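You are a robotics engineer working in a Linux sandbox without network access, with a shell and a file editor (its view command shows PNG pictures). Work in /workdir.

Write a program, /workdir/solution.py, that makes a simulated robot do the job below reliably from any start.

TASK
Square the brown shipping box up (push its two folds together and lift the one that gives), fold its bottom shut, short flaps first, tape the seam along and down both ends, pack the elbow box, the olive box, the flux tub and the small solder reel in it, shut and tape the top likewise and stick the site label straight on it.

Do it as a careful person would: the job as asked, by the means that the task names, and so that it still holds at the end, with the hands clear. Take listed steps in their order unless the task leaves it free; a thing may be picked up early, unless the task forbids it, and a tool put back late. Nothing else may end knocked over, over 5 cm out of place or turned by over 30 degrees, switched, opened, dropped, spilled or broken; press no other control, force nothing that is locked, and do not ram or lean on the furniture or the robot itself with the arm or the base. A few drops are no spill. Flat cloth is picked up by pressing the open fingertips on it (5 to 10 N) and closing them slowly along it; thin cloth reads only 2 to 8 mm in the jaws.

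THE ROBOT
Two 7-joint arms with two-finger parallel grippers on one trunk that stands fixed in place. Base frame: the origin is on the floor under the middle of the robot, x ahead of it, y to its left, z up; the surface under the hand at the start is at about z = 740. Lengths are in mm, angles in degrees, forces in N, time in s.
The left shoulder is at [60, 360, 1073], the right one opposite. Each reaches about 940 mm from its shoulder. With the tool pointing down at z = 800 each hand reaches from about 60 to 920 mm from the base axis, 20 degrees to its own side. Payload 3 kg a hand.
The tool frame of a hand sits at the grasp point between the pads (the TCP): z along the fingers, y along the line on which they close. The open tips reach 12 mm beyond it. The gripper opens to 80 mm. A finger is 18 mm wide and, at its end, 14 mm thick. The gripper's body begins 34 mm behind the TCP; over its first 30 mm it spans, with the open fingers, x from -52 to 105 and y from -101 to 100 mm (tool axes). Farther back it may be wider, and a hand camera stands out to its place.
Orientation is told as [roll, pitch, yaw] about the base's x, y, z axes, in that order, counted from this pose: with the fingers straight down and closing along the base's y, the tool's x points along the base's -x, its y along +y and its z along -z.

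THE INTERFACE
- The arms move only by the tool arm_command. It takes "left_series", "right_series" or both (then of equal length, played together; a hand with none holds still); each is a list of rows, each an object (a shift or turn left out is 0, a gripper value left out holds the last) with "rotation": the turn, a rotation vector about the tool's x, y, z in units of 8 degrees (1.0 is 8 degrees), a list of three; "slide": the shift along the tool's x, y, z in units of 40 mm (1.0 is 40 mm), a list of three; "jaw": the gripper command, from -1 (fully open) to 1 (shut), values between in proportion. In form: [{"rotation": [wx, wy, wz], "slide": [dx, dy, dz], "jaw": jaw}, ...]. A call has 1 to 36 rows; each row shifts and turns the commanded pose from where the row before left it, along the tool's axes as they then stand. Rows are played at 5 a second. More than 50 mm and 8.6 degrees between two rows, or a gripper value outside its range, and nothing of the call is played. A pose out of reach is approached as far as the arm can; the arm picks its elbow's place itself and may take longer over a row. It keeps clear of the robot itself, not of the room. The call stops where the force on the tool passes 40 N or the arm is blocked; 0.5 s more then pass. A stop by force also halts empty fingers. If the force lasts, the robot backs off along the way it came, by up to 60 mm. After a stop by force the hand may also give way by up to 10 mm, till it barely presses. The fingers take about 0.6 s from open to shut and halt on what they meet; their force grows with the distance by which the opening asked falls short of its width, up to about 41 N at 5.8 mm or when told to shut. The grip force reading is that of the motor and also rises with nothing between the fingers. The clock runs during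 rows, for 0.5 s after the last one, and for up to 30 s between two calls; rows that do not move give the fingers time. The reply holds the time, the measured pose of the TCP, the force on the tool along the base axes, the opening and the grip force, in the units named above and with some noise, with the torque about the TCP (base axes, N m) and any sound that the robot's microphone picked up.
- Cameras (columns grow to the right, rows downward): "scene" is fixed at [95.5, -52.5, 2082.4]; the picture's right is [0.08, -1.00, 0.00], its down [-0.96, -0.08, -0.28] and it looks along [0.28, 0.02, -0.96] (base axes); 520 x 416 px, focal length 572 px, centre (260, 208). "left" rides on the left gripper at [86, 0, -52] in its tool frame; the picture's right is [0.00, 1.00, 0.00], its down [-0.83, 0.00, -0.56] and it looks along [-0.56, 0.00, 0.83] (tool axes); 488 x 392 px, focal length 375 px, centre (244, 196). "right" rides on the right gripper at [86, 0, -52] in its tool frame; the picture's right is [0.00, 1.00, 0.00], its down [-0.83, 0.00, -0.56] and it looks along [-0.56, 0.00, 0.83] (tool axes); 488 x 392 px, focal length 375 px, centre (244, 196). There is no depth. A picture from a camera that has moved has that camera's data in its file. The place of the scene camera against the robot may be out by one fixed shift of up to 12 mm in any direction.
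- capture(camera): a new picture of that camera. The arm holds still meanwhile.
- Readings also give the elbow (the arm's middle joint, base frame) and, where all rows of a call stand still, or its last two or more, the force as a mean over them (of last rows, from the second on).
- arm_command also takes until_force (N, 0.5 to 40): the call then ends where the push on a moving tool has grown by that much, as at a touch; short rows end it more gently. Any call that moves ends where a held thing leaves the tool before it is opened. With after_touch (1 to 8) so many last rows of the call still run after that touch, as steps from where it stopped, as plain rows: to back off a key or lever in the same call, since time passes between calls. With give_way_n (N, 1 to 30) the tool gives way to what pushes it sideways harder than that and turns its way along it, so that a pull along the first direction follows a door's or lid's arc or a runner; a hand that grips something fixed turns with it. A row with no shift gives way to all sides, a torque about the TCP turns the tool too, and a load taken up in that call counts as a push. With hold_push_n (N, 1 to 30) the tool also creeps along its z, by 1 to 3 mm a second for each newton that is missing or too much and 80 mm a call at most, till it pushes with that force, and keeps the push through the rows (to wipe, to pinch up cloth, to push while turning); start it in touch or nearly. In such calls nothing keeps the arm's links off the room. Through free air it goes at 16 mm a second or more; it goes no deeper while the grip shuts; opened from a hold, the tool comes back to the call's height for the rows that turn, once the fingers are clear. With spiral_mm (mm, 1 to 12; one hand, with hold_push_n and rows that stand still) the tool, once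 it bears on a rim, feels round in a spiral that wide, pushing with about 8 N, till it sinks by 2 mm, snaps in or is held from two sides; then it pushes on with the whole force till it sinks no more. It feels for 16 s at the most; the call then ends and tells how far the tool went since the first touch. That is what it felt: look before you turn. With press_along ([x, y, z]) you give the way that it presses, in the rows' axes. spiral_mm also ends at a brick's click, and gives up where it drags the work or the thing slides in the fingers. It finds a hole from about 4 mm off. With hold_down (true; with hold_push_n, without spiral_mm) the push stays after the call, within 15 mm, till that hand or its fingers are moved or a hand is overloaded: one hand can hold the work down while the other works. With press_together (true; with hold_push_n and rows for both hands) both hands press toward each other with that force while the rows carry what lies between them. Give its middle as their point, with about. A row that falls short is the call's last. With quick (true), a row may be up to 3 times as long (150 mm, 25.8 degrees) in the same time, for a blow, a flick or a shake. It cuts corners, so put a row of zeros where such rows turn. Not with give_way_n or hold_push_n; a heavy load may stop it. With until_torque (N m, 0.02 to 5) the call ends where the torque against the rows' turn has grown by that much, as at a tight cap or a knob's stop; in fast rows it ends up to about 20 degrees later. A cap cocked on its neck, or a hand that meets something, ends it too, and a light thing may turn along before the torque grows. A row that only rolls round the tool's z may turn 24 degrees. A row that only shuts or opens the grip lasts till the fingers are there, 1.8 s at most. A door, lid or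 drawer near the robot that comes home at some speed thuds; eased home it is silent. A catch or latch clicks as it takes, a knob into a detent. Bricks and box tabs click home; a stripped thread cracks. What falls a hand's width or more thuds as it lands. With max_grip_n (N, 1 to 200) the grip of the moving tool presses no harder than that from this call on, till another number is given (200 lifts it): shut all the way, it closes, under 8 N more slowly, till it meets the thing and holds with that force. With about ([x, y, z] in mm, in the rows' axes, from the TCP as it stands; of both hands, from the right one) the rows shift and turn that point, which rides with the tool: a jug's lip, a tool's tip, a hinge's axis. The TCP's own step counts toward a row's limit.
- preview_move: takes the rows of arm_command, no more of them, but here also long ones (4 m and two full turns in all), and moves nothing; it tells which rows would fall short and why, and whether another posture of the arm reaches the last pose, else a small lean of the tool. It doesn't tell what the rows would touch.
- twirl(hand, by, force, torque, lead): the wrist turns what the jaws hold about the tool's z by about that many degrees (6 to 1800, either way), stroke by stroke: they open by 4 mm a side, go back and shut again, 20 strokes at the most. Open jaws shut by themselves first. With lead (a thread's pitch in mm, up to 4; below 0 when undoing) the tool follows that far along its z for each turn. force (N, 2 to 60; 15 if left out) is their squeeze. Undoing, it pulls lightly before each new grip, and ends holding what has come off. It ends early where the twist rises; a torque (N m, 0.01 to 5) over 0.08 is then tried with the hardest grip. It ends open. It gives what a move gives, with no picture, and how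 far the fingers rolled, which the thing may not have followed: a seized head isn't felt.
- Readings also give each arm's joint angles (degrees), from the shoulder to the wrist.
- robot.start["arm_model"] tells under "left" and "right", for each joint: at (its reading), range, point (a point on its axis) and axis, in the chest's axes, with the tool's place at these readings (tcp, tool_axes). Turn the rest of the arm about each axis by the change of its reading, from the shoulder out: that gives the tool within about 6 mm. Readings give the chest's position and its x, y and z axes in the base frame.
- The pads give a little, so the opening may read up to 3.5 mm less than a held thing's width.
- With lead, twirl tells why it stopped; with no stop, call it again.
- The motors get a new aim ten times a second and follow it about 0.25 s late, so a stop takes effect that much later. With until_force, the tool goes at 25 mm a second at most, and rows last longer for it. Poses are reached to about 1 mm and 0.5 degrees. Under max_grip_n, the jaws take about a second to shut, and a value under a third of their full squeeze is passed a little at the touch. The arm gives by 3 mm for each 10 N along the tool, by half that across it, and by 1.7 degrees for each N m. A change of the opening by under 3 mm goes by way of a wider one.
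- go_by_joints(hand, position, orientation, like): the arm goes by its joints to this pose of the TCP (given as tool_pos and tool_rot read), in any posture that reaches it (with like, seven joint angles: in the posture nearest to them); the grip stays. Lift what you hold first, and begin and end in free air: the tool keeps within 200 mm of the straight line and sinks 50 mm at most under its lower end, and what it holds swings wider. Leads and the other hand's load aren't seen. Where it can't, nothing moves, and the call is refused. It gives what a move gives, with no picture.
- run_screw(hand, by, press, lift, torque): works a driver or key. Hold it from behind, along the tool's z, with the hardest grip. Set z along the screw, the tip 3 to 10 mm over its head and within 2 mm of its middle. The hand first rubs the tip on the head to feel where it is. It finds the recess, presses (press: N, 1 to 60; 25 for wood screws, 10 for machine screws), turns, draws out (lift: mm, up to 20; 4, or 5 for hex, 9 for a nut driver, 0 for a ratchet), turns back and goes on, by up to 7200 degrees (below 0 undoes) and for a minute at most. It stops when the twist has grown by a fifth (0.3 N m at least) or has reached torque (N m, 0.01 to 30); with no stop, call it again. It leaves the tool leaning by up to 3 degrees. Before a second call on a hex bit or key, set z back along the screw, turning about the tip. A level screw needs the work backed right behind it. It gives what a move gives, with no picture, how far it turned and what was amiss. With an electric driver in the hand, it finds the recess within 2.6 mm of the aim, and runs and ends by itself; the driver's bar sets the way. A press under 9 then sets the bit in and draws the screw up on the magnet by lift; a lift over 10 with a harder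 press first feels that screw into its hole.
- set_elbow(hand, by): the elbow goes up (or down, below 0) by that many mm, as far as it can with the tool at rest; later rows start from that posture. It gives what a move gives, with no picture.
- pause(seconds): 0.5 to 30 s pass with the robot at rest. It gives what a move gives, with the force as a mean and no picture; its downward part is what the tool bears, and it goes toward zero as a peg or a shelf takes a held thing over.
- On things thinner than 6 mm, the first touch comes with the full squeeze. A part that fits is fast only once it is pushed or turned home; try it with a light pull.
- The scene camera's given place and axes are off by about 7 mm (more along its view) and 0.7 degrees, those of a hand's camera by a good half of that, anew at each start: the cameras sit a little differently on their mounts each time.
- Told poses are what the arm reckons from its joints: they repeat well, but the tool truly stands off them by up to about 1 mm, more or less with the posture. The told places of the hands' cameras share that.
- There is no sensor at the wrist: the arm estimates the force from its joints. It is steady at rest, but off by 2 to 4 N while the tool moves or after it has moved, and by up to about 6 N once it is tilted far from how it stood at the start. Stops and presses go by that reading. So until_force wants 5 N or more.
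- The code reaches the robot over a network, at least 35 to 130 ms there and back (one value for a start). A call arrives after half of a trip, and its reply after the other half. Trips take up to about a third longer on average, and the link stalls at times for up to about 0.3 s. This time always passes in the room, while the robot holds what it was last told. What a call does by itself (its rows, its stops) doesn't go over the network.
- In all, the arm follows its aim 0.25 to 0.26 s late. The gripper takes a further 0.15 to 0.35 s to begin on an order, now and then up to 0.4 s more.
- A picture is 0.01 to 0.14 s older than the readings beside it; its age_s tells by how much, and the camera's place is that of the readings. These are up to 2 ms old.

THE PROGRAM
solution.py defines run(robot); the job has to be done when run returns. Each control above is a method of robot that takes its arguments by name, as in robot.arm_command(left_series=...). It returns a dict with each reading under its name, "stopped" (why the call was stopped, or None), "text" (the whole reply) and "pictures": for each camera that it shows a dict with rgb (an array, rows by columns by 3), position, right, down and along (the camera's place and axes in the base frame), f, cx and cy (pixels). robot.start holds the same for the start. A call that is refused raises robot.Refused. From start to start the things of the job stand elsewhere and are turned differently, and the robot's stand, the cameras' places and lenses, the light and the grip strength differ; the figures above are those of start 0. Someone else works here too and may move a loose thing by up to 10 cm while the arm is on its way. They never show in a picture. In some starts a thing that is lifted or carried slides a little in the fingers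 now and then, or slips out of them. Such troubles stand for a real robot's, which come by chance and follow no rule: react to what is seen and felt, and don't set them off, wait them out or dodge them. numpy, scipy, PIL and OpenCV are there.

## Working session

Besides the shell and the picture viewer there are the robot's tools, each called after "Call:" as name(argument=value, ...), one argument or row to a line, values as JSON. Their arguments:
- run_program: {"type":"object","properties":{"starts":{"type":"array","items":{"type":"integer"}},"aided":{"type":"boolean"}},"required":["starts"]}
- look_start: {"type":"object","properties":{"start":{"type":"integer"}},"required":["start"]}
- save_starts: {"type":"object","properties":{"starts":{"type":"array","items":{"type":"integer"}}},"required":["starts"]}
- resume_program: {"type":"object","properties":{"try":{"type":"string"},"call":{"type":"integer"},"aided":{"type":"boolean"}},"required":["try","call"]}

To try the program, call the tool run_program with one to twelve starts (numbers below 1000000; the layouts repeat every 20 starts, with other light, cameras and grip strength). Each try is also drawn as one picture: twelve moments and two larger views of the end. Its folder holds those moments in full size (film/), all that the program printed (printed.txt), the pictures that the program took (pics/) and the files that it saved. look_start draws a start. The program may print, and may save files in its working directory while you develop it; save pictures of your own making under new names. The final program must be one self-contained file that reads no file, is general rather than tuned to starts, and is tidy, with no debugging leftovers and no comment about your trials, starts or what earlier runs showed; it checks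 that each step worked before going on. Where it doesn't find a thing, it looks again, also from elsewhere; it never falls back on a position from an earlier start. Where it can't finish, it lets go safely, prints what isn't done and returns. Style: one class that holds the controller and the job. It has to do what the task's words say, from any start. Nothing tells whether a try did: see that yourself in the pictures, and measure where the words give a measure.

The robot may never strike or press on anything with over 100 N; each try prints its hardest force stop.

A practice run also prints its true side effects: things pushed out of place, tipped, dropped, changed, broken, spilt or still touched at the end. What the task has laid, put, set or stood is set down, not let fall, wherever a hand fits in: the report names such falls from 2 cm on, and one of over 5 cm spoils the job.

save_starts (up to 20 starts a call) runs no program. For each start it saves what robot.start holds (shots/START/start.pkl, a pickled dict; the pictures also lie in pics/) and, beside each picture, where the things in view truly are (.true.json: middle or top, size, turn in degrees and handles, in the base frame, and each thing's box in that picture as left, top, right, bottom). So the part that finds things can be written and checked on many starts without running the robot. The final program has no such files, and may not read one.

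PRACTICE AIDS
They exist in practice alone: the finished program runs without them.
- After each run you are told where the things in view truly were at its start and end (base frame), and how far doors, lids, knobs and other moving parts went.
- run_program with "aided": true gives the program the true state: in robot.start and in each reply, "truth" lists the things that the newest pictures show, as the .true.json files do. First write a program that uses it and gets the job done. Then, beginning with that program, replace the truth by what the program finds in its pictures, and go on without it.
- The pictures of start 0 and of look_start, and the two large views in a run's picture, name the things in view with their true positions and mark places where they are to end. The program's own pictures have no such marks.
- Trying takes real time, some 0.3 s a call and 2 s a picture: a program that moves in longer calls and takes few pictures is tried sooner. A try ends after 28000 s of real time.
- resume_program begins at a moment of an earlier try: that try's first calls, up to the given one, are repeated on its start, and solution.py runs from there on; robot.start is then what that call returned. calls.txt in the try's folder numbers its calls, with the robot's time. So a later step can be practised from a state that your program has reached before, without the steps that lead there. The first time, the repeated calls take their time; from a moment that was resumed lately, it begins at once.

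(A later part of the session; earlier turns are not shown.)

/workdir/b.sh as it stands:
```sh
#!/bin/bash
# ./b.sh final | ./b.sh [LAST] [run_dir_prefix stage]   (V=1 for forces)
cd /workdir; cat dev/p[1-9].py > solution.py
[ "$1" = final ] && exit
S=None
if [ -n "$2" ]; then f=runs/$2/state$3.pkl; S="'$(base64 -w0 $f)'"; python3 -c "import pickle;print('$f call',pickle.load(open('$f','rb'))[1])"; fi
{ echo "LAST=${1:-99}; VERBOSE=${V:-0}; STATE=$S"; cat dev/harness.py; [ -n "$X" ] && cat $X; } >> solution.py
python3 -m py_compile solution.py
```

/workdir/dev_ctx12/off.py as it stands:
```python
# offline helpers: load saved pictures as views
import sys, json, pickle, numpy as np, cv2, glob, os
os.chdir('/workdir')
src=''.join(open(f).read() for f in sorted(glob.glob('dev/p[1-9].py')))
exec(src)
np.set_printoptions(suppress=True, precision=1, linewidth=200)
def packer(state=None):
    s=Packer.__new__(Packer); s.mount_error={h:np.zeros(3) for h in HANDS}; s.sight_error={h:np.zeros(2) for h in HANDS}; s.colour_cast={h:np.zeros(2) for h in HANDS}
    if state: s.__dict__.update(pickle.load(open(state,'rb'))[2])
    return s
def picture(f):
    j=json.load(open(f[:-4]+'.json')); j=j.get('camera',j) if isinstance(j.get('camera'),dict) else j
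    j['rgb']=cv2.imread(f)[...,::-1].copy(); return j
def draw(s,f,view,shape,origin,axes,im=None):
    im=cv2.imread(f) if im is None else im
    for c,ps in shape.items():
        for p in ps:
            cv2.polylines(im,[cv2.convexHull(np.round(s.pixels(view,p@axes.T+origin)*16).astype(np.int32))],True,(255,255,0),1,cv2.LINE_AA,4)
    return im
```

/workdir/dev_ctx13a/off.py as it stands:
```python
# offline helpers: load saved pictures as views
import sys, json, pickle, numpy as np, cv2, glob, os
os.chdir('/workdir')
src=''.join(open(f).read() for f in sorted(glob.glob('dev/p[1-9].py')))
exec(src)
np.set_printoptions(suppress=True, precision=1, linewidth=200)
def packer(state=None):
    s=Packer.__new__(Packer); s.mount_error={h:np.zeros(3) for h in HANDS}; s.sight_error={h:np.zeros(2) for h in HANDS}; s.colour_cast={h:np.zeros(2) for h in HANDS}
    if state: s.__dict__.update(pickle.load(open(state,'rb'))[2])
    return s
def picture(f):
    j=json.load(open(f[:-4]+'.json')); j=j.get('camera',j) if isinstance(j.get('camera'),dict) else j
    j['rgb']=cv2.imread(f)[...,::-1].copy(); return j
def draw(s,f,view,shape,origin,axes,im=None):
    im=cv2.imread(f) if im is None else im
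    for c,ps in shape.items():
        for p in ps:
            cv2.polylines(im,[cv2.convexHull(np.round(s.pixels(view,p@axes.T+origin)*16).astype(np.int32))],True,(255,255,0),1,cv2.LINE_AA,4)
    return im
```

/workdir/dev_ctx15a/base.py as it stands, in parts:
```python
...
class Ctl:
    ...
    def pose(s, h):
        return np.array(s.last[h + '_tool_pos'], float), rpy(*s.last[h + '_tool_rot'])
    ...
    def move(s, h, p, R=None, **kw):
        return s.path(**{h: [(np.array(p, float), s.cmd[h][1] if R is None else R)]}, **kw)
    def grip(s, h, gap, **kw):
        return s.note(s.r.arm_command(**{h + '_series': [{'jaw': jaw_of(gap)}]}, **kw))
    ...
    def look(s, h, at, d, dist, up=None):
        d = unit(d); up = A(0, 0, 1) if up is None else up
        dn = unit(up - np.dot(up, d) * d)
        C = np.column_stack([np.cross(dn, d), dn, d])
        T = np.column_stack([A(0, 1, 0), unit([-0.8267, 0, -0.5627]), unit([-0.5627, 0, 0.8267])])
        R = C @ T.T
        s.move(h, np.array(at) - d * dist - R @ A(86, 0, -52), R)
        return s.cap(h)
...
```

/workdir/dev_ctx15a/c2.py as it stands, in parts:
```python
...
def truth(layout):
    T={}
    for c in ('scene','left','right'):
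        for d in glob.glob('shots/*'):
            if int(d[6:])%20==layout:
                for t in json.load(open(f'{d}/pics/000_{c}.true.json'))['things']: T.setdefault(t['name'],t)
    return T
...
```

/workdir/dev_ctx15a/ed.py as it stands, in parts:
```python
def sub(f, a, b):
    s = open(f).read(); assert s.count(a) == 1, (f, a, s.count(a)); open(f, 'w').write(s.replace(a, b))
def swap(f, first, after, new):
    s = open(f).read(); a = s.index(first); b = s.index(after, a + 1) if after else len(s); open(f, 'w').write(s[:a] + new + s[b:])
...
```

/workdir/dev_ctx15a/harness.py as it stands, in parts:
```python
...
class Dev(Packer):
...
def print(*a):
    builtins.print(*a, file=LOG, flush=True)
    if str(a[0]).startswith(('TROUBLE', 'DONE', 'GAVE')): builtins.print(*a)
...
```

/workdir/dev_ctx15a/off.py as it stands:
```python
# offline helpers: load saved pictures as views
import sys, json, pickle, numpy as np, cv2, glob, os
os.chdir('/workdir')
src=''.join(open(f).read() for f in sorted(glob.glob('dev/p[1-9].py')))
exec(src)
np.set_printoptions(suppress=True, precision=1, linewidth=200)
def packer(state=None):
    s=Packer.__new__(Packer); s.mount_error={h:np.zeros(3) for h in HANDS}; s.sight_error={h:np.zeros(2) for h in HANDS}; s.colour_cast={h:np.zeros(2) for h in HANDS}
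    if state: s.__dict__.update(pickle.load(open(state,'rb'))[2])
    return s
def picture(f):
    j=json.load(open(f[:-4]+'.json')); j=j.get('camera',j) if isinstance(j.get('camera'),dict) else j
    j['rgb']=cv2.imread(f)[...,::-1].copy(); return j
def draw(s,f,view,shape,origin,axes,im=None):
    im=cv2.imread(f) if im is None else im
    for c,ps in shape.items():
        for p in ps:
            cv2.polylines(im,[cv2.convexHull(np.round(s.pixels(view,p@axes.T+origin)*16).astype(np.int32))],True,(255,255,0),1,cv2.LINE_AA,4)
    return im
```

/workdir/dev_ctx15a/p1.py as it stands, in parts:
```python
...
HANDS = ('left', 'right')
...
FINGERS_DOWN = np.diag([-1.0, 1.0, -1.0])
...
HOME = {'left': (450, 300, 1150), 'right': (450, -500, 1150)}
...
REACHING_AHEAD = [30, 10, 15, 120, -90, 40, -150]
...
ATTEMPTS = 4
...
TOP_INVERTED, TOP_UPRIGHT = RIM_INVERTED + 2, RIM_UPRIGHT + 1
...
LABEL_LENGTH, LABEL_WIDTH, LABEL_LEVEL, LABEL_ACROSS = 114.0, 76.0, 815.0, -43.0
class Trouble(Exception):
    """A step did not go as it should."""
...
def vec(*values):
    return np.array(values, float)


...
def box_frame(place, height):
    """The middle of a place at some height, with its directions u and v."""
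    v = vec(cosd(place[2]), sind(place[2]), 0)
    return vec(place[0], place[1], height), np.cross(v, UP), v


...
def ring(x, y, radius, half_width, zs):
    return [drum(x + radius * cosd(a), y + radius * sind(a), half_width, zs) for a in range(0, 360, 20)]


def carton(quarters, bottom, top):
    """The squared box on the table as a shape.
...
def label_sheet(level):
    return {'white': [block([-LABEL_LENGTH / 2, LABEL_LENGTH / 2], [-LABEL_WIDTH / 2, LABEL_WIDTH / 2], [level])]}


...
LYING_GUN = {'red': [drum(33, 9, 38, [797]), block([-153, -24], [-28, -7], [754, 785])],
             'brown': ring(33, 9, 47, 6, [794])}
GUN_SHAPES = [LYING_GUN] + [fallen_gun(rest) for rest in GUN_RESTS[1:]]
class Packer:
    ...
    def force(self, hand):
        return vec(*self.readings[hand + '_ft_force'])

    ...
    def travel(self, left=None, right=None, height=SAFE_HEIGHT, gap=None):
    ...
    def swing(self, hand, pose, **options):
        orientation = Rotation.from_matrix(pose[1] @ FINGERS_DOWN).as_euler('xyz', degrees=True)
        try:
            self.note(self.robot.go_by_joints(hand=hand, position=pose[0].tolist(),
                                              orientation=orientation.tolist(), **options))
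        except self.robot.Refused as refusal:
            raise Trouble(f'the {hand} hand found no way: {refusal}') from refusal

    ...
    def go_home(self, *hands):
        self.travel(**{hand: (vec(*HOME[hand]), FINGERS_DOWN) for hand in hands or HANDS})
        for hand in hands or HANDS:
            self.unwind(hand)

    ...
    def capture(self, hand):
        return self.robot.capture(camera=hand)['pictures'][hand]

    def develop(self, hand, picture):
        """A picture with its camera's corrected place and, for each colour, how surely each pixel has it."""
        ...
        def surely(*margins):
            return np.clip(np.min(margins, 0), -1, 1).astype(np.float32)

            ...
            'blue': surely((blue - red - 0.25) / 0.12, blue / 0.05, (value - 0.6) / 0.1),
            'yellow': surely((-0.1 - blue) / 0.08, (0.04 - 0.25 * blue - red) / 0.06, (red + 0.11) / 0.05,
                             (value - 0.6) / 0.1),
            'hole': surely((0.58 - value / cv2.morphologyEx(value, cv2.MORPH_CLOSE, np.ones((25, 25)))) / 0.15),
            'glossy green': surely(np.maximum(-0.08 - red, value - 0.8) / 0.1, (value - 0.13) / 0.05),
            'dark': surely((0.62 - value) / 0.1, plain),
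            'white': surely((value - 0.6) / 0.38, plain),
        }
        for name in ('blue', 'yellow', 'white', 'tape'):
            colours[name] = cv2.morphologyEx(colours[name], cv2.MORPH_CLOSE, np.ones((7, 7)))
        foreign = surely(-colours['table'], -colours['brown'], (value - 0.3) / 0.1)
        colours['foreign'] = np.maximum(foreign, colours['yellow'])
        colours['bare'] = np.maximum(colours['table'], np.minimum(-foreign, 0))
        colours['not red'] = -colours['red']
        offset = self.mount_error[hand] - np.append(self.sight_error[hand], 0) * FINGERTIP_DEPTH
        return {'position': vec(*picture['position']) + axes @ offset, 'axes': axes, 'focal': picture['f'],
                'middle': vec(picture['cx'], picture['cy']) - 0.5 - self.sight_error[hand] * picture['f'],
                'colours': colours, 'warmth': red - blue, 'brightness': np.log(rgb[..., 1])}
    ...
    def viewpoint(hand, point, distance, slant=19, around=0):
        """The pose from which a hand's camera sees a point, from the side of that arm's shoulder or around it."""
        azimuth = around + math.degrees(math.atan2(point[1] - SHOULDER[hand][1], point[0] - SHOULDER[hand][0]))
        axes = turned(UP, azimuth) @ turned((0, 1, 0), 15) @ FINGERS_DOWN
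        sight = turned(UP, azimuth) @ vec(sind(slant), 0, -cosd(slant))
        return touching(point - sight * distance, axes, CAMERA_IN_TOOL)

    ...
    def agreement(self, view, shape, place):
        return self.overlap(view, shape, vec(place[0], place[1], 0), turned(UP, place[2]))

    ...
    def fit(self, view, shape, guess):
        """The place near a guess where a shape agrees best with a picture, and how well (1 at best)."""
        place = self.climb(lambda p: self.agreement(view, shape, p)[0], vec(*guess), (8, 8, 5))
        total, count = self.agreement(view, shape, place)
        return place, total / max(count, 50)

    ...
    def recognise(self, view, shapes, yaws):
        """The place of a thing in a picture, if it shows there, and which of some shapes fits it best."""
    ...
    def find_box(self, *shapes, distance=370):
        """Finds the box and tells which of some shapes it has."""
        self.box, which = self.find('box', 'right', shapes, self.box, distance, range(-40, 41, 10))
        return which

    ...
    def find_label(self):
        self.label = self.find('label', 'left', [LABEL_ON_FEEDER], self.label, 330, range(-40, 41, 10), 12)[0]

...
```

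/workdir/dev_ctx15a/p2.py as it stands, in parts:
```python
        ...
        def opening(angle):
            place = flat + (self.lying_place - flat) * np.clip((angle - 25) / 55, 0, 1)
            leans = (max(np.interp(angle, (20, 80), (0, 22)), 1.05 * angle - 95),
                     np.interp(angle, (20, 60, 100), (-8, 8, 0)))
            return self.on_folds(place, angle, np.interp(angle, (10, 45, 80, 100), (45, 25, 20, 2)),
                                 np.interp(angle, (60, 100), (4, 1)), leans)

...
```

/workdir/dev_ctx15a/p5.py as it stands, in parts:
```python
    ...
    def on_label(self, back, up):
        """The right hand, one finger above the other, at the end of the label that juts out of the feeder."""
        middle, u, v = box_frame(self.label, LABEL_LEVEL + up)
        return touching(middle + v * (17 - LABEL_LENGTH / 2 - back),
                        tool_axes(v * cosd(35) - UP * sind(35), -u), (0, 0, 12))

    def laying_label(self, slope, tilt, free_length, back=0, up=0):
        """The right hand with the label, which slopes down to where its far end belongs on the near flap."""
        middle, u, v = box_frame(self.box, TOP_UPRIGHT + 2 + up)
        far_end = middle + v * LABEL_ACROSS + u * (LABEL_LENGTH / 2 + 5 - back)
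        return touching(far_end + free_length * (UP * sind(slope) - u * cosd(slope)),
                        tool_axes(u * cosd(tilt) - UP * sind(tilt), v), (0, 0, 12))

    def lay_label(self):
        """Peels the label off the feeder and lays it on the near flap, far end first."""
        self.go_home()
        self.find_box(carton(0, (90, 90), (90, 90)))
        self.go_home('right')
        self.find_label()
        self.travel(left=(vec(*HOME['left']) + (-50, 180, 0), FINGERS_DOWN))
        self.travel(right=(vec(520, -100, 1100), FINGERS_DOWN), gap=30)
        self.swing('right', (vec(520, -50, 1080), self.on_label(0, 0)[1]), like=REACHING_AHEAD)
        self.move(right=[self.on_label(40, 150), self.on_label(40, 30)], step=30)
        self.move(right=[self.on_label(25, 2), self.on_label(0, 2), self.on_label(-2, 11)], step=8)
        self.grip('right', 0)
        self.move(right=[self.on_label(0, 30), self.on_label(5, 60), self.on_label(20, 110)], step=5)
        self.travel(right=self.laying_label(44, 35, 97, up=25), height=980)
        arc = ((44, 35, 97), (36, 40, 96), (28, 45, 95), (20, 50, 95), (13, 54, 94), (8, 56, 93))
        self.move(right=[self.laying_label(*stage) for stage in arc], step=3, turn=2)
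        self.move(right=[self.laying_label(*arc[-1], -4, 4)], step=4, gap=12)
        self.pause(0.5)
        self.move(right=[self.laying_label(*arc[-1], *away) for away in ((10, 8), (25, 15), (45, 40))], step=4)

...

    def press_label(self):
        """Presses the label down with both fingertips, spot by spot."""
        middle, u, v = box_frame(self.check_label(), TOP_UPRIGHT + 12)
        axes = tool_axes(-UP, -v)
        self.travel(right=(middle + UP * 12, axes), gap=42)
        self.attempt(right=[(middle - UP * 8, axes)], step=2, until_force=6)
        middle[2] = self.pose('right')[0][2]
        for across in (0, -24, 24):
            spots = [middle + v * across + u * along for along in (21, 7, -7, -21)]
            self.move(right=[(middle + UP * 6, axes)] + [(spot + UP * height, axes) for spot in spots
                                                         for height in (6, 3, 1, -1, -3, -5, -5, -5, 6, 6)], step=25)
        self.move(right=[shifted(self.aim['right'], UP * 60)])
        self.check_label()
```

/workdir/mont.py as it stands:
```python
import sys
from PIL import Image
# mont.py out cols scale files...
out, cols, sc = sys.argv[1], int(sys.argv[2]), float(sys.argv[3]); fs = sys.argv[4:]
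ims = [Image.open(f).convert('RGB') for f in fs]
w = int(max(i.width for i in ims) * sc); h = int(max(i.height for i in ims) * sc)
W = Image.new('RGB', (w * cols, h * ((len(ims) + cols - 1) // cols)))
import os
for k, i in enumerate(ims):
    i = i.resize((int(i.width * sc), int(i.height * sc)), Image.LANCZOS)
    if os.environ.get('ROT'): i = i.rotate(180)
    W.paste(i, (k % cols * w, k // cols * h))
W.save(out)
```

Call:
resume_program(
  try="131_start178",
  call=404,
  aided=true,
)

```text
start 178: the program ran to its end; ended at 1025 s after 11 calls; force stops 0; side effects: order label is still touched; picture: runs/136_start178/film.png
truly, at the start (base frame, mm): brown shipping box middle [519.0, -36.0, 742.0], turned -75.0 degrees; elbow box middle [500.0, 262.0, 764.0], turned -157.0 degrees; brown shipping box inside top [475.0, -47.0, 828.0], turned -75.0 degrees; olive box middle [376.0, 308.0, 760.0], turned -157.0 degrees; flux tub middle [407.0, 224.0, 764.0], turned -157.0 degrees; small solder reel middle [470.0, 347.0, 759.0], turned -157.0 degrees; site label middle [671.0, 218.0, 815.0], turned -86.0 degrees; brown shipping box left bottom flap middle [423.0, -25.0, 749.0], turned to 0.0 degrees (shut 90.0, open 0.0); brown shipping box front bottom flap middle [428.0, -60.0, 742.0], turned to 0.0 degrees (shut 90.0, open 0.0); brown shipping box left wall middle [510.0, -2.0, 749.0], turned to 2.0 degrees (shut 90.0, open 0.0); order tray middle [441.0, 287.0, 746.0], turned -157.0 degrees; brown shipping box left top flap middle [597.0, 21.0, 749.0], turned to 0.0 degrees (shut 90.0, open 0.0); brown shipping box back bottom flap middle [470.0, -224.0, 752.0], turned to 0.0 degrees (shut 90.0, open 0.0); brown shipping box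 front top flap middle [609.0, -12.0, 742.0], turned to 0.0 degrees (shut 90.0, open 0.0); label feeder middle [697.0, 220.0, 777.0], turned -86.0 degrees; brown shipping box back wall middle [561.0, -200.0, 752.0], turned to 178.0 degrees (shut 90.0, open 0.0)
truly, at the end (base frame, mm): brown shipping box middle [573.0, -159.0, 792.0], turned -88.0 degrees; site label middle [444.0, -115.0, 879.0], turned -179.0 degrees; brown shipping box left top flap middle [483.0, -81.0, 838.0], turned to 91.3 degrees (shut 90.0, open 0.0); brown shipping box back top flap middle [443.0, -160.0, 843.0], turned to 90.2 degrees (shut 90.0, open 0.0); brown shipping box left wall middle [483.0, -38.0, 792.0], turned to 91.1 degrees (shut 90.0, open 0.0); brown shipping box front top flap middle [530.0, -161.0, 843.0], turned to 90.2 degrees (shut 90.0, open 0.0); brown shipping box back wall middle [399.0, -161.0, 792.0], turned to 88.9 degrees (shut 90.0, open 0.0); brown shipping box right top flap middle [489.0, -239.0, 839.0], turned to 89.9 degrees (shut 90.0, open 0.0); brown shipping box right wall middle [489.0, -282.0, 792.0], turned to 91.1 degrees (shut 90.0, open 0.0); order tray middle [441.0, 287.0, 746.0], turned -157.0 degrees; label feeder middle [697.0, 220.0, 777.0], turned -86.0 degrees; shipping box leaflet middle [883.0, 10.0, 873.0], turned -92.0 degrees
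truly, parts that move: brown shipping box left bottom flap turns from 90 (shut) to 0 (open) degrees: 0 at the start, 0 to 0 on the way, 0 at the end; brown shipping box front bottom flap turns from 90 (shut) to 0 (open) degrees: 0 at the start, 0 to 0 on the way, 0 at the end; brown shipping box left wall turns from 90 (shut) to 0 (open) degrees: 2 at the start, 2 to 91.1 on the way, 91.1 at the end; brown shipping box left top flap turns from 90 (shut) to 0 (open) degrees: 0 at the start, 0 to 91.3 on the way, 91.3 at the end; brown shipping box back bottom flap turns from 90 (shut) to 0 (open) degrees: 0 at the start, 0 to 0 on the way, 0 at the end; brown shipping box front top flap turns from 90 (shut) to 0 (open) degrees: 0 at the start, 0 to 90.2 on the way, 90.2 at the end; brown shipping box back wall turns from 90 (shut) to 0 (open) degrees: 178 at the start, 88.9 to 178 on the way, 88.9 at the end; brown shipping box back top flap turns from 90 (shut) to 0 (open) degrees: 90.2 at the start, 90.2 to 90.2 on the way, 90.2 at the end
DONE start [ 443.6 -125.7  873. ] 12.2 [-0.2  1.1 -1.3] {'centre': [444.0, -172.0, 860.0], 'yaw': -179.0}
DONE (3, 6) [ 444.5 -119.8  876.4] 12.2 [ 1.2  0.2 -0.8] {'centre': [445.0, -165.0, 862.0], 'yaw': -179.0}
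DONE (10, 8) [ 444.  -111.8  878.9] 12.2 [ 1.7  0.6 -0.3] {'centre': [445.0, -157.0, 863.0], 'yaw': -179.0}
DONE (17, 11) [ 443.4 -104.8  880.9] 12.2 [ 1.3  0.6 -1.2] {'centre': [445.0, -150.0, 864.0], 'yaw': -178.0}
DONE (25, 15) [443.5 -96.9 885.5] 12.2 [ 0.1 -1.7 -0.1] {'centre': [445.0, -141.0, 866.0], 'yaw': -179.0}
DONE (45, 40) [442.9 -77.5 910.5] 12.2 [ 2.6  0.6 -0.1] {'centre': [444.0, -115.0, 879.0], 'yaw': -179.0}
```

```bash
cd /workdir && P=$(ls -d runs/* | tail -1)/pics && python3 mont.py v/a.png 3 0.9 $(ls $P/*_right.png | tail -6)
```

```text
(no output)
```

View /workdir/v/a.png

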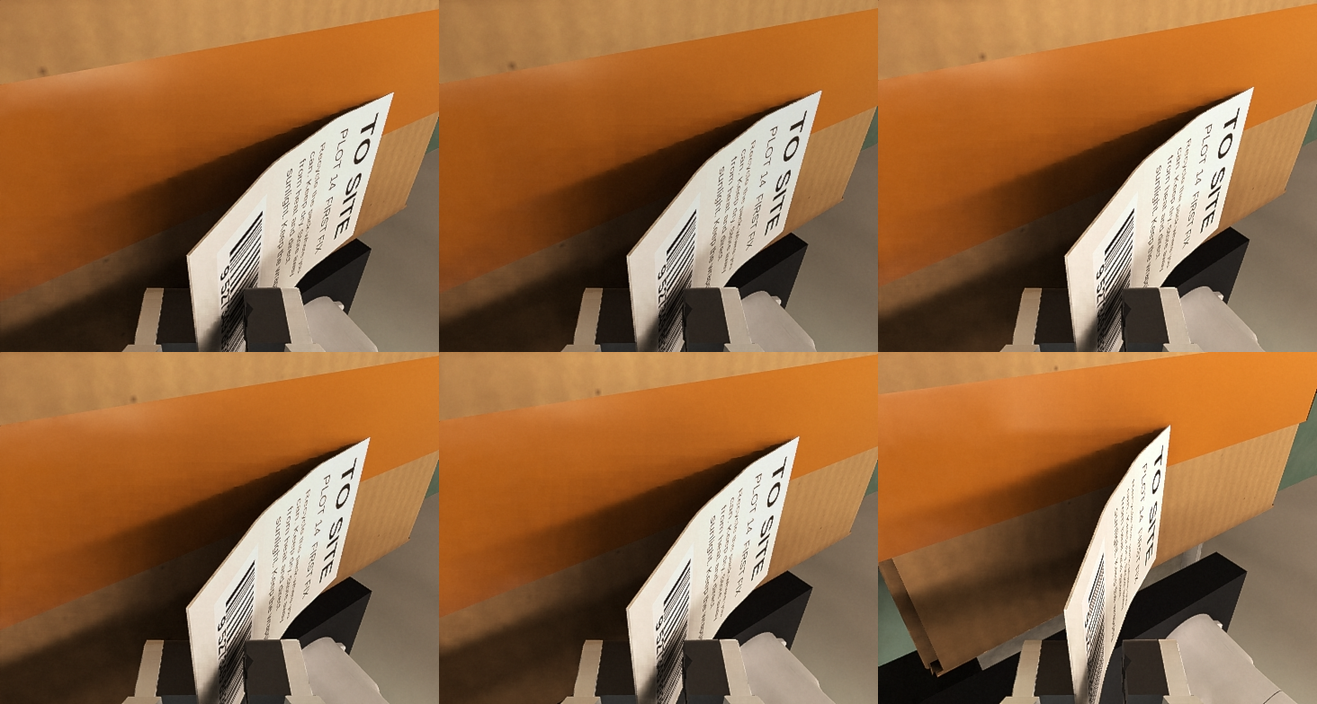

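```bash
cd /workdir && cat > dev/x.py <<'E'
def work(s):
    first, s.robot.n, state = pickle.loads(base64.b64decode(STATE)); s.__dict__.update(state); s.release = None
    s.aim = {h: s.pose(h) for h in HANDS}
    def tell(w):
        s.capture('right'); t = s.truth.get('site label', {})
        print('DONE', w, s.pose('right')[0], s.opening('right'), s.force('right'), {k: v for k, v in t.items() if k in ('centre', 'top', 'yaw')})
    arc = ((44, 35, 97), (36, 40, 96), (28, 45, 95), (20, 50, 95), (13, 54, 94), (8, 56, 93))
    tell('start')
    s.move(right=[s.laying_label(*arc[-1], -4, 4)], step=4); tell('moved')
    s.grip('right', 12); tell('opened')
    for away in ((10, 8), (25, 15), (45, 40)):
        s.move(right=[s.laying_label(*arc[-1], *away)], step=4); tell(away)
Dev.work = work
E
X=dev/x.py ./b.sh 14 131_start178 15
```

```text
runs/131_start178/state15.pkl call 405
```

Call:
resume_program(
  try="131_start178",
  call=402,
  aided=true,
)

```text
start 178: the program ran to its end; ended at 1023 s after 11 calls; force stops 0; side effects: none; picture: runs/137_start178/film.png
truly, at the start (base frame, mm): brown shipping box middle [519.0, -36.0, 742.0], turned -75.0 degrees; elbow box middle [500.0, 262.0, 764.0], turned -157.0 degrees; brown shipping box inside top [475.0, -47.0, 828.0], turned -75.0 degrees; olive box middle [376.0, 308.0, 760.0], turned -157.0 degrees; flux tub middle [407.0, 224.0, 764.0], turned -157.0 degrees; small solder reel middle [470.0, 347.0, 759.0], turned -157.0 degrees; site label middle [671.0, 218.0, 815.0], turned -86.0 degrees; brown shipping box left bottom flap middle [423.0, -25.0, 749.0], turned to 0.0 degrees (shut 90.0, open 0.0); brown shipping box front bottom flap middle [428.0, -60.0, 742.0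], turned to 0.0 degrees (shut 90.0, open 0.0); brown shipping box left wall middle [510.0, -2.0, 749.0], turned to 2.0 degrees (shut 90.0, open 0.0); order tray middle [441.0, 287.0, 746.0], turned -157.0 degrees; brown shipping box left top flap middle [597.0, 21.0, 749.0], turned to 0.0 degrees (shut 90.0, open 0.0); brown shipping box back bottom flap middle [470.0, -224.0, 752.0], turned to 0.0 degrees (shut 90.0, open 0.0); brown shipping box front top flap middle [609.0, -12.0, 742.0], turned to 0.0 degrees (shut 90.0, open 0.0); label feeder middle [697.0, 220.0, 777.0], turned -86.0 degrees; brown shipping box back wall middle [561.0, -200.0, 752.0], turned to 178.0 degrees (shut 90.0, open 0.0)
truly, at the end (base frame, mm): brown shipping box middle [572.0, -162.0, 792.0], turned -88.0 degrees; site label middle [445.0, -170.0, 845.0], turned -179.0 degrees; brown shipping box left top flap middle [482.0, -84.0, 838.0], turned to 91.2 degrees (shut 90.0, open 0.0); brown shipping box back top flap middle [442.0, -162.0, 843.0], turned to 90.2 degrees (shut 90.0, open 0.0); brown shipping box left wall middle [482.0, -41.0, 792.0], turned to 91.1 degrees (shut 90.0, open 0.0); brown shipping box front top flap middle [529.0, -163.0, 843.0], turned to 90.2 degrees (shut 90.0, open 0.0); brown shipping box back wall middle [398.0, -164.0, 792.0], turned to 88.9 degrees (shut 90.0, open 0.0); brown shipping box right top flap middle [489.0, -242.0, 839.0], turned to 90.0 degrees (shut 90.0, open 0.0); brown shipping box right wall middle [489.0, -285.0, 792.0], turned to 91.1 degrees (shut 90.0, open 0.0); order tray middle [441.0, 287.0, 746.0], turned -157.0 degrees; label feeder middle [697.0, 220.0, 777.0], turned -86.0 degrees; shipping box leaflet middle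 [883.0, 10.0, 873.0], turned -92.0 degrees; red tape gun middle [595.0, -472.0, 769.0], turned 5.0 degrees
truly, parts that move: brown shipping box left bottom flap turns from 90 (shut) to 0 (open) degrees: 0 at the start, 0 to 0 on the way, 0 at the end; brown shipping box front bottom flap turns from 90 (shut) to 0 (open) degrees: 0 at the start, 0 to 0 on the way, 0 at the end; brown shipping box left wall turns from 90 (shut) to 0 (open) degrees: 2 at the start, 2 to 91.1 on the way, 91.1 at the end; brown shipping box left top flap turns from 90 (shut) to 0 (open) degrees: 0 at the start, 0 to 91.3 on the way, 91.2 at the end; brown shipping box back bottom flap turns from 90 (shut) to 0 (open) degrees: 0 at the start, 0 to 0 on the way, 0 at the end; brown shipping box front top flap turns from 90 (shut) to 0 (open) degrees: 0 at the start, 0 to 90.2 on the way, 90.2 at the end; brown shipping box back wall turns from 90 (shut) to 0 (open) degrees: 178 at the start, 88.9 to 178 on the way, 88.9 at the end; brown shipping box back top flap turns from 90 (shut) to 0 (open) degrees: 90.2 at the start, 90.2 to 90.2 on the way, 90.2 at the end
DONE start [ 444.7 -122.2  871.4] 0.4 [ 1.6 -2.9  3.1] {'centre': [446.0, -167.0, 861.0], 'yaw': -179.0}
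DONE moved [ 443.8 -125.5  873. ] 0.4 [-0.6  2.5 -1.3] {'centre': [445.0, -170.0, 861.0], 'yaw': -179.0}
DONE opened [ 443.7 -125.3  873.1] 12.2 [ 0.5  1.  -0.7] {'centre': [445.0, -172.0, 859.0], 'yaw': -179.0}
DONE (10, 8) [ 443.6 -112.1  878.2] 12.2 [-0.2  0.8 -1.6] {'centre': [445.0, -170.0, 845.0], 'yaw': -179.0}
DONE (25, 15) [443.8 -96.6 885.7] 12.2 [ 1.1  0.1 -1.1] {'centre': [445.0, -170.0, 845.0], 'yaw': -179.0}
DONE (45, 40) [443.3 -78.1 910.5] 12.2 [ 1.3 -0.7 -0.6] {'centre': [445.0, -170.0, 845.0], 'yaw': -179.0}
```

```bash
cd /workdir && P=$(ls -d runs/* | tail -1)/pics && python3 mont.py v/a.png 3 0.7 $(ls $P/*_right.png | tail -6)
```

```text
(no output)
```

View /workdir/v/a.png

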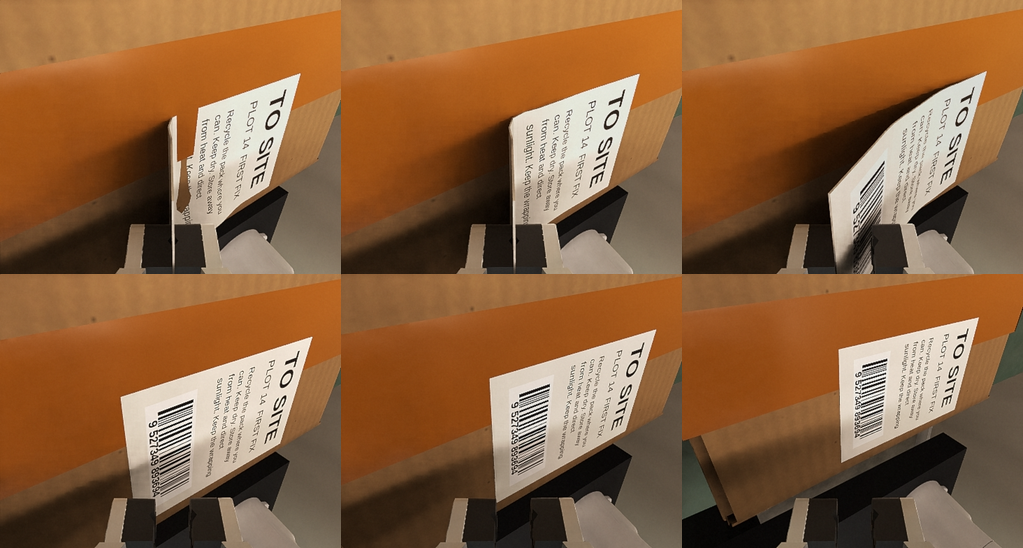

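```bash
cd /workdir && cat > dev/x.py <<'E'
def work(s):
    first, s.robot.n, state = pickle.loads(base64.b64decode(STATE)); s.__dict__.update(state); s.release = None
    s.aim = {h: s.pose(h) for h in HANDS}
    def tell(w):
        s.capture('right'); t = s.truth.get('site label', {})
        print('DONE', w, s.pose('right')[0], s.opening('right'), s.force('right'), {k: v for k, v in t.items() if k in ('centre', 'top', 'yaw')})
    arc = ((44, 35, 97), (36, 40, 96), (28, 45, 95), (20, 50, 95), (13, 54, 94), (8, 56, 93))
    s.move(right=[s.laying_label(44, 35, 97, up=25)], step=15)
    s.grip('right', 0); tell('closed')
    s.move(right=[s.laying_label(*stage) for stage in arc], step=3, turn=2); tell('laid')
    s.grip('right', 8); tell('opened')
    for away in ((10, 8), (25, 15), (45, 40)):
        s.move(right=[s.laying_label(*arc[-1], *away)], step=4); tell(away)
Dev.work = work
E
X=dev/x.py ./b.sh 14 131_start178 15
```

```text
runs/131_start178/state15.pkl call 405
```

Call:
resume_program(
  try="131_start178",
  call=405,
  aided=true,
)

```text
start 178: the program ran to its end; ended at 1040 s after 13 calls; force stops 0; side effects: none; picture: runs/138_start178/film.png
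truly, at the start (base frame, mm): brown shipping box middle [519.0, -36.0, 742.0], turned -75.0 degrees; elbow box middle [500.0, 262.0, 764.0], turned -157.0 degrees; brown shipping box inside top [475.0, -47.0, 828.0], turned -75.0 degrees; olive box middle [376.0, 308.0, 760.0], turned -157.0 degrees; flux tub middle [407.0, 224.0, 764.0], turned -157.0 degrees; small solder reel middle [470.0, 347.0, 759.0], turned -157.0 degrees; site label middle [671.0, 218.0, 815.0], turned -86.0 degrees; brown shipping box left bottom flap middle [423.0, -25.0, 749.0], turned to 0.0 degrees (shut 90.0, open 0.0); brown shipping box front bottom flap middle [428.0, -60.0, 742.0], turned to 0.0 degrees (shut 90.0, open 0.0); brown shipping box left wall middle [510.0, -2.0, 749.0], turned to 2.0 degrees (shut 90.0, open 0.0); order tray middle [441.0, 287.0, 746.0], turned -157.0 degrees; brown shipping box left top flap middle [597.0, 21.0, 749.0], turned to 0.0 degrees (shut 90.0, open 0.0); brown shipping box back bottom flap middle [470.0, -224.0, 752.0], turned to 0.0 degrees (shut 90.0, open 0.0); brown shipping box front top flap middle [609.0, -12.0, 742.0], turned to 0.0 degrees (shut 90.0, open 0.0); label feeder middle [697.0, 220.0, 777.0], turned -86.0 degrees; brown shipping box back wall middle [561.0, -200.0, 752.0], turned to 178.0 degrees (shut 90.0, open 0.0)
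truly, at the end (base frame, mm): brown shipping box middle [573.0, -159.0, 792.0], turned -88.0 degrees; site label middle [445.0, -159.0, 845.0], turned -179.0 degrees; brown shipping box left top flap middle [483.0, -81.0, 838.0], turned to 91.2 degrees (shut 90.0, open 0.0); brown shipping box back top flap middle [442.0, -159.0, 843.0], turned to 90.1 degrees (shut 90.0, open 0.0); brown shipping box left wall middle [482.0, -37.0, 792.0], turned to 91.1 degrees (shut 90.0, open 0.0); brown shipping box front top flap middle [529.0, -160.0, 843.0], turned to 90.2 degrees (shut 90.0, open 0.0); brown shipping box back wall middle [399.0, -160.0, 792.0], turned to 88.9 degrees (shut 90.0, open 0.0); brown shipping box right top flap middle [489.0, -238.0, 839.0], turned to 89.9 degrees (shut 90.0, open 0.0); brown shipping box right wall middle [489.0, -281.0, 792.0], turned to 91.1 degrees (shut 90.0, open 0.0); order tray middle [441.0, 287.0, 746.0], turned -157.0 degrees; label feeder middle [697.0, 220.0, 777.0], turned -86.0 degrees; shipping box leaflet middle [883.0, 10.0, 873.0], turned -92.0 degrees
truly, parts that move: brown shipping box left bottom flap turns from 90 (shut) to 0 (open) degrees: 0 at the start, 0 to 0 on the way, 0 at the end; brown shipping box front bottom flap turns from 90 (shut) to 0 (open) degrees: 0 at the start, 0 to 0 on the way, 0 at the end; brown shipping box left wall turns from 90 (shut) to 0 (open) degrees: 2 at the start, 2 to 91.1 on the way, 91.1 at the end; brown shipping box left top flap turns from 90 (shut) to 0 (open) degrees: 0 at the start, 0 to 91.3 on the way, 91.2 at the end; brown shipping box back bottom flap turns from 90 (shut) to 0 (open) degrees: 0 at the start, 0 to 0 on the way, 0 at the end; brown shipping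 box front top flap turns from 90 (shut) to 0 (open) degrees: 0 at the start, 0 to 90.2 on the way, 90.2 at the end; brown shipping box back wall turns from 90 (shut) to 0 (open) degrees: 178 at the start, 88.9 to 178 on the way, 88.9 at the end; brown shipping box back top flap turns from 90 (shut) to 0 (open) degrees: 90.2 at the start, 90.1 to 90.2 on the way, 90.1 at the end
DONE closed [ 444.5 -140.6  947. ] 0.4 [3.4 1.3 0.8] {'centre': [445.0, -176.0, 911.0], 'yaw': -179.0}
DONE laid [ 444.4 -121.6  871.2] 0.4 [-0.7 -0.5  4.7] {'centre': [445.0, -167.0, 861.0], 'yaw': -179.0}
DONE opened [ 444.5 -121.6  871.2] 8.6 [-0.7 -0.5 -1.3] {'centre': [445.0, -165.0, 859.0], 'yaw': -179.0}
DONE (10, 8) [ 443.  -112.4  876.3] 8.6 [ 1.6 -0.8 -1.8] {'centre': [445.0, -162.0, 860.0], 'yaw': -179.0}
DONE (25, 15) [444.1 -97.  886.3] 8.6 [ 1.1 -0.2  0.2] {'centre': [445.0, -159.0, 845.0], 'yaw': -179.0}
DONE (45, 40) [443.7 -77.2 910.5] 8.6 [-0.3  1.  -0.5] {'centre': [445.0, -159.0, 845.0], 'yaw': -179.0}
```

```bash
cd /workdir && P=$(ls -d runs/* | tail -1)/pics && python3 mont.py v/a.png 3 0.7 $(ls $P/*_right.png | tail -6)
```

```text
(no output)
```

View /workdir/v/a.png

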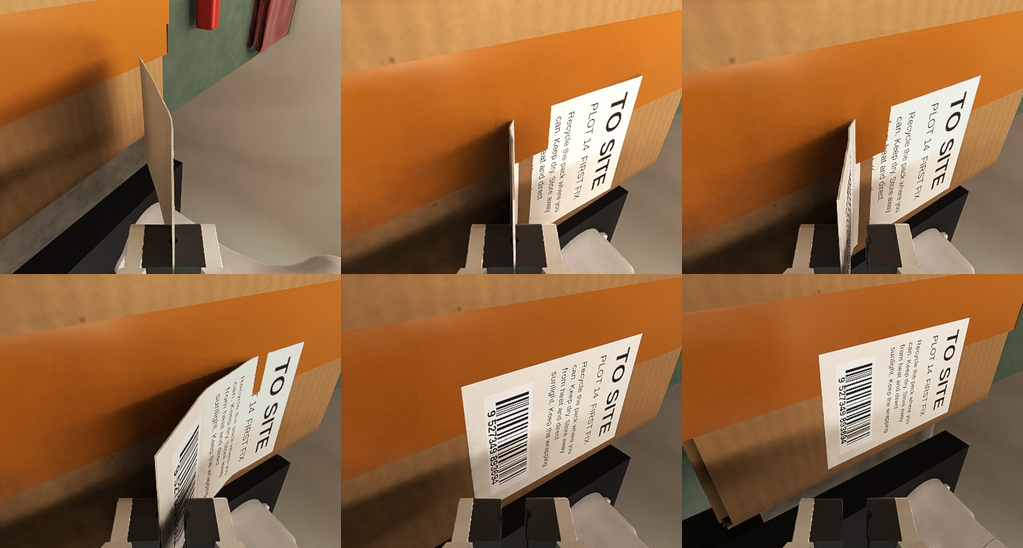

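```bash
cd /workdir && cat > /tmp/c.py <<'E'
exec(open('dev/off.py').read())
s=packer('runs/131_start178/state15.pkl')
for r in ('134','135','136','137','138'):
    f=sorted(glob.glob(f'runs/{r}_start178/pics/*_right.png'))[-1]
    view=s.develop('right',picture(f))
    middle, _, v = box_frame(s.box, TOP_UPRIGHT); e=middle+v*LABEL_ACROSS
    g=vec(*e[:2], s.box[2]+90)
    t,c=s.agreement(view,label_sheet(TOP_UPRIGHT),g)
    p,m=s.fit(view,label_sheet(TOP_UPRIGHT),g); print(r,'%.2f'%(t/c),p-g,'%.2f'%m)
E
python3 /tmp/c.py; cat dev/g20.py | head -20; ls -d runs/*/ | wc -l; grep -l "found tape gun.* [123]$" runs/*/log.txt | wc -l
```

```text
134 0.86 [0.9 1.4 0. ] 0.87
135 -0.33 [-38.1  20.8  53.9] 0.19
136 -0.34 [-40.6  20.8  53.9] 0.24
137 0.62 [  0.9 -10.   -0.3] 0.87
138 0.85 [ 0.8  0.9 -0. ] 0.86
exec(open('/workdir/dev/off.py').read())
s=packer(); s.mount_error['scene']=np.zeros(3); s.colour_cast['scene']=np.zeros(2)
out={}
for i in range(20):
    r=[]
    for c in ('scene','right'):
        v=s.develop(c,picture(f'shots/{i}/pics/000_{c}.png'))
        p=s.spot(v,{'red':LYING_GUN['red'],'brown':LYING_GUN['brown']},range(-60,61,8),0.3)
        t=[t for t in json.load(open(f'shots/{i}/pics/000_{c}.true.json'))['things'] if 'gun' in t['name']]
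        r.append((p, [(x['centre'],x['yaw']) for x in t]))
    print(i,*r)
255
6
```

```bash
cd /workdir && cat > /tmp/e.py <<'E'
exec(open('dev/ed.py').read())
swap(p5, "    def lay_label(self):", "    def press_label(self):", '''    def peel_label(self):
        self.find_label()
        self.travel(left=(vec(*HOME['left']) + (-50, 180, 0), FINGERS_DOWN))
        self.travel(right=(vec(520, -100, 1100), FINGERS_DOWN), gap=30)
        self.swing('right', (vec(520, -50, 1080), self.on_label(0, 0)[1]), like=REACHING_AHEAD)
        self.move(right=[self.on_label(40, 150), self.on_label(40, 30)], step=30)
        self.move(right=[self.on_label(25, 2), self.on_label(0, 2), self.on_label(-2, 11)], step=8)
        self.grip('right', 0)
        self.move(right=[self.on_label(0, 30), self.on_label(5, 60), self.on_label(20, 110)], step=5)

    def label_on_box(self):
        """The place of the label on the box, if the right hand's camera sees it there."""
        middle, _, v = box_frame(self.box, TOP_UPRIGHT)
        expected = (*(middle + v * LABEL_ACROSS)[:2], self.box[2] + 90)
        place, match = self.fit(self.look('right'), label_sheet(TOP_UPRIGHT), expected)
        return place - (0, 0, 90) if match > 0.5 else None

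    def check_label(self):
        middle, _, v = box_frame(self.box, TOP_UPRIGHT)
        self.travel(right=self.viewpoint('right', middle + v * LABEL_ACROSS, 330), gap=42)
        place = self.label_on_box()
        if place is None:
            raise Trouble('the label is not on the box')
        return place

    def lay_label(self):
        """Lays the label on the near flap, far end first, and once more if it stays stuck to the finger."""
        arc = ((44, 35, 97), (36, 40, 96), (28, 45, 95), (20, 50, 95), (13, 54, 94), (8, 56, 93))
        self.go_home()
        self.find_box(carton(0, (90, 90), (90, 90)))
        self.go_home('right')
        self.peel_label()
        for _ in range(ATTEMPTS):
            self.travel(right=self.laying_label(*arc[0], up=25), height=980)
            self.grip('right', 0)
            self.move(right=[self.laying_label(*stage) for stage in arc], step=3, turn=2)
            self.grip('right', 8)
            self.move(right=[self.laying_label(*arc[-1], *away) for away in ((10, 8), (25, 15), (45, 40))], step=4)
            if self.label_on_box() is not None:
                return
        self.check_label()

''')
sub(p1, """        for name in ('blue', 'yellow', 'white', 'tape'):
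""", """        glaring_tape = surely((value - 0.88) / 0.06, (red - 0.02) / 0.04, (-0.08 - blue) / 0.06, (0.85 - red) / 0.1)
        colours['roll'] = np.maximum(colours['brown'], glaring_tape)
        colours['tape'] = np.maximum(colours['tape'], glaring_tape)
        for name in ('blue', 'yellow', 'white', 'tape'):
""")
sub(p1, "             'brown': ring(33, 9, 47, 6, [794])}", "             'roll': ring(33, 9, 47, 6, [794])}")
E
python3 /tmp/e.py; grep -n "LYING_GUN\[" dev/p*.py; cat dev/ed.py; grep -l "found tape gun.* [123]\( \|$\)" runs/*/log.txt | tr '\n' ' '; nproc
```

```text
def sub(f, a, b):
    s = open(f).read(); assert s.count(a) == 1, (f, a, s.count(a)); open(f, 'w').write(s.replace(a, b))
def swap(f, first, after, new):
    s = open(f).read(); a = s.index(first); b = s.index(after, a + 1) if after else len(s); open(f, 'w').write(s[:a] + new + s[b:])
p1, p2, p3, p4, p5, p9 = (f'dev/p{i}.py' for i in (1, 2, 3, 4, 5, 9)); h = 'dev/harness.py'
runs/111_start166/log.txt runs/113_start166/log.txt runs/114_start166/log.txt runs/123_start170/log.txt runs/123_start173/log.txt runs/125_start174/log.txt runs/131_start185/log.txt 2
```

```bash
cd /workdir && cat > /tmp/e.py <<'E'
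exec(open('dev/ed.py').read())
sub(p5, """            self.grip('right', 0)
            self.move(right=[self.laying_label(*stage)""", """            self.move(right=[self.laying_label(*stage)""")
sub(p5, """                return
        self.check_label()
""", """                return
            self.grip('right', 0)
        self.check_label()
""")
E
python3 /tmp/e.py; cat > /tmp/c.py <<'E'
import sys
exec(open('dev/off.py').read())
old={}; exec(''.join(open(f).read() for f in sorted(glob.glob('dev_ctx15a/p[1-9].py'))), old)
cv2.setNumThreads(1)
for r in sys.argv[1:]:
    st=sorted(glob.glob(f'runs/{r}/state*.pkl'))[-1]
    s=packer(st); o=old['Packer'].__new__(old['Packer']); o.__dict__.update(s.__dict__)
    n=same=0
    for f in sorted(glob.glob(f'runs/{r}/pics/*_right.png'))[-45:]:
        p=picture(f)
        if not (1100<p['position'][2]<1330 and p['position'][1]<-250 and p['along'][2]<-0.9): continue
        a=o.recognise(o.develop('right',p),old['GUN_SHAPES'],range(0,360,8)); b=s.recognise(s.develop('right',p),GUN_SHAPES,range(0,360,8)); n+=1
        if a[1]!=b[1] or (a[0] is not None and np.abs(a[0]-b[0]).max()>3): print(f[5:],a,b)
        else: same+=1
    print(r,n,same,flush=True)
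E
(timeout 550 python3 /tmp/c.py 131_start185 111_start166 113_start166 114_start166 > /tmp/o1 2>&1 &) ; timeout 550 python3 /tmp/c.py 123_start170 123_start173 125_start174 131_start178 131_start176 > /tmp/o2 2>&1; sleep 20; cat /tmp/o1 /tmp/o2 | cut -c1-170
```

```text
131_start185/pics/361_right.png (None, None) (array([ 463.5, -636.7,  295.1]), 1)
131_start185/pics/363_right.png (None, None) (array([ 463.4, -637. ,  294.7]), 1)
131_start185/pics/365_right.png (None, None) (array([ 462.8, -636.5,  295.6]), 1)
131_start185/pics/367_right.png (None, None) (array([ 462.9, -637.6,  294.1]), 1)
131_start185/pics/369_right.png (None, None) (array([ 465.2, -637.7,  295.5]), 1)
131_start185/pics/371_right.png (None, None) (array([ 465. , -638. ,  295.7]), 1)
131_start185/pics/375_right.png (None, None) (array([ 462.7, -636.5,  293.9]), 1)
131_start185/pics/377_right.png (None, None) (array([ 462.2, -637.5,  294. ]), 1)
131_start185/pics/379_right.png (None, None) (array([ 465.2, -637.5,  295.7]), 1)
131_start185/pics/390_right.png (None, None) (array([ 465.5, -638.7,  295.7]), 1)
131_start185/pics/392_right.png (None, None) (array([ 466.2, -636.6,  296.2]), 1)
131_start185/pics/394_right.png (None, None) (array([ 462.5, -637.6,  295.2]), 1)
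131_start185/pics/396_right.png (None, None) (array([ 462.8, -637.5,  294.2]), 1)
131_start185/pics/398_right.png (None, None) (array([ 462.7, -635.4,  294.6]), 1)
131_start185/pics/400_right.png (None, None) (array([ 465. , -638.6,  295.1]), 1)
131_start185/pics/404_right.png (None, None) (array([ 461.6, -635.9,  293.8]), 1)
131_start185/pics/406_right.png (None, None) (array([ 466.4, -636.2,  296.2]), 1)
131_start185/pics/408_right.png (None, None) (array([ 464.1, -637.6,  294.9]), 1)
131_start185/pics/418_right.png (None, None) (array([ 465. , -636. ,  295.7]), 1)
131_start185/pics/420_right.png (None, None) (array([ 466.7, -636.6,  296.3]), 1)
131_start185/pics/422_right.png (None, None) (array([ 462.7, -638.5,  294.7]), 1)
131_start185/pics/424_right.png (None, None) (array([ 464. , -638.7,  294.5]), 1)
131_start185/pics/426_right.png (None, None) (array([ 462.2, -637.5,  294.2]), 1)
131_start185/pics/428_right.png (None, None) (array([ 463.9, -637.9,  295. ]), 1)
131_start185/pics/432_right.png (None, None) (array([ 463.6, -637.8,  293.9]), 1)
131_start185/pics/434_right.png (None, None) (array([ 464.6, -638.6,  294.8]), 1)
131_start185/pics/436_right.png (None, None) (array([ 465.1, -637.5,  295.7]), 1)
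131_start185 33 6
111_start166 19 19
113_start166 15 15
123_start170/pics/442_right.png (array([ 568.5, -492.7,  342.6]), 1) (array([ 564.9, -492.4,  342. ]), 1)
123_start170 11 10
123_start173 11 11
125_start174/pics/264_right.png (None, None) (array([ 437.6, -476.2,  308.8]), 2)
125_start174 18 17
131_start178 7 7
131_start176 8 8
```

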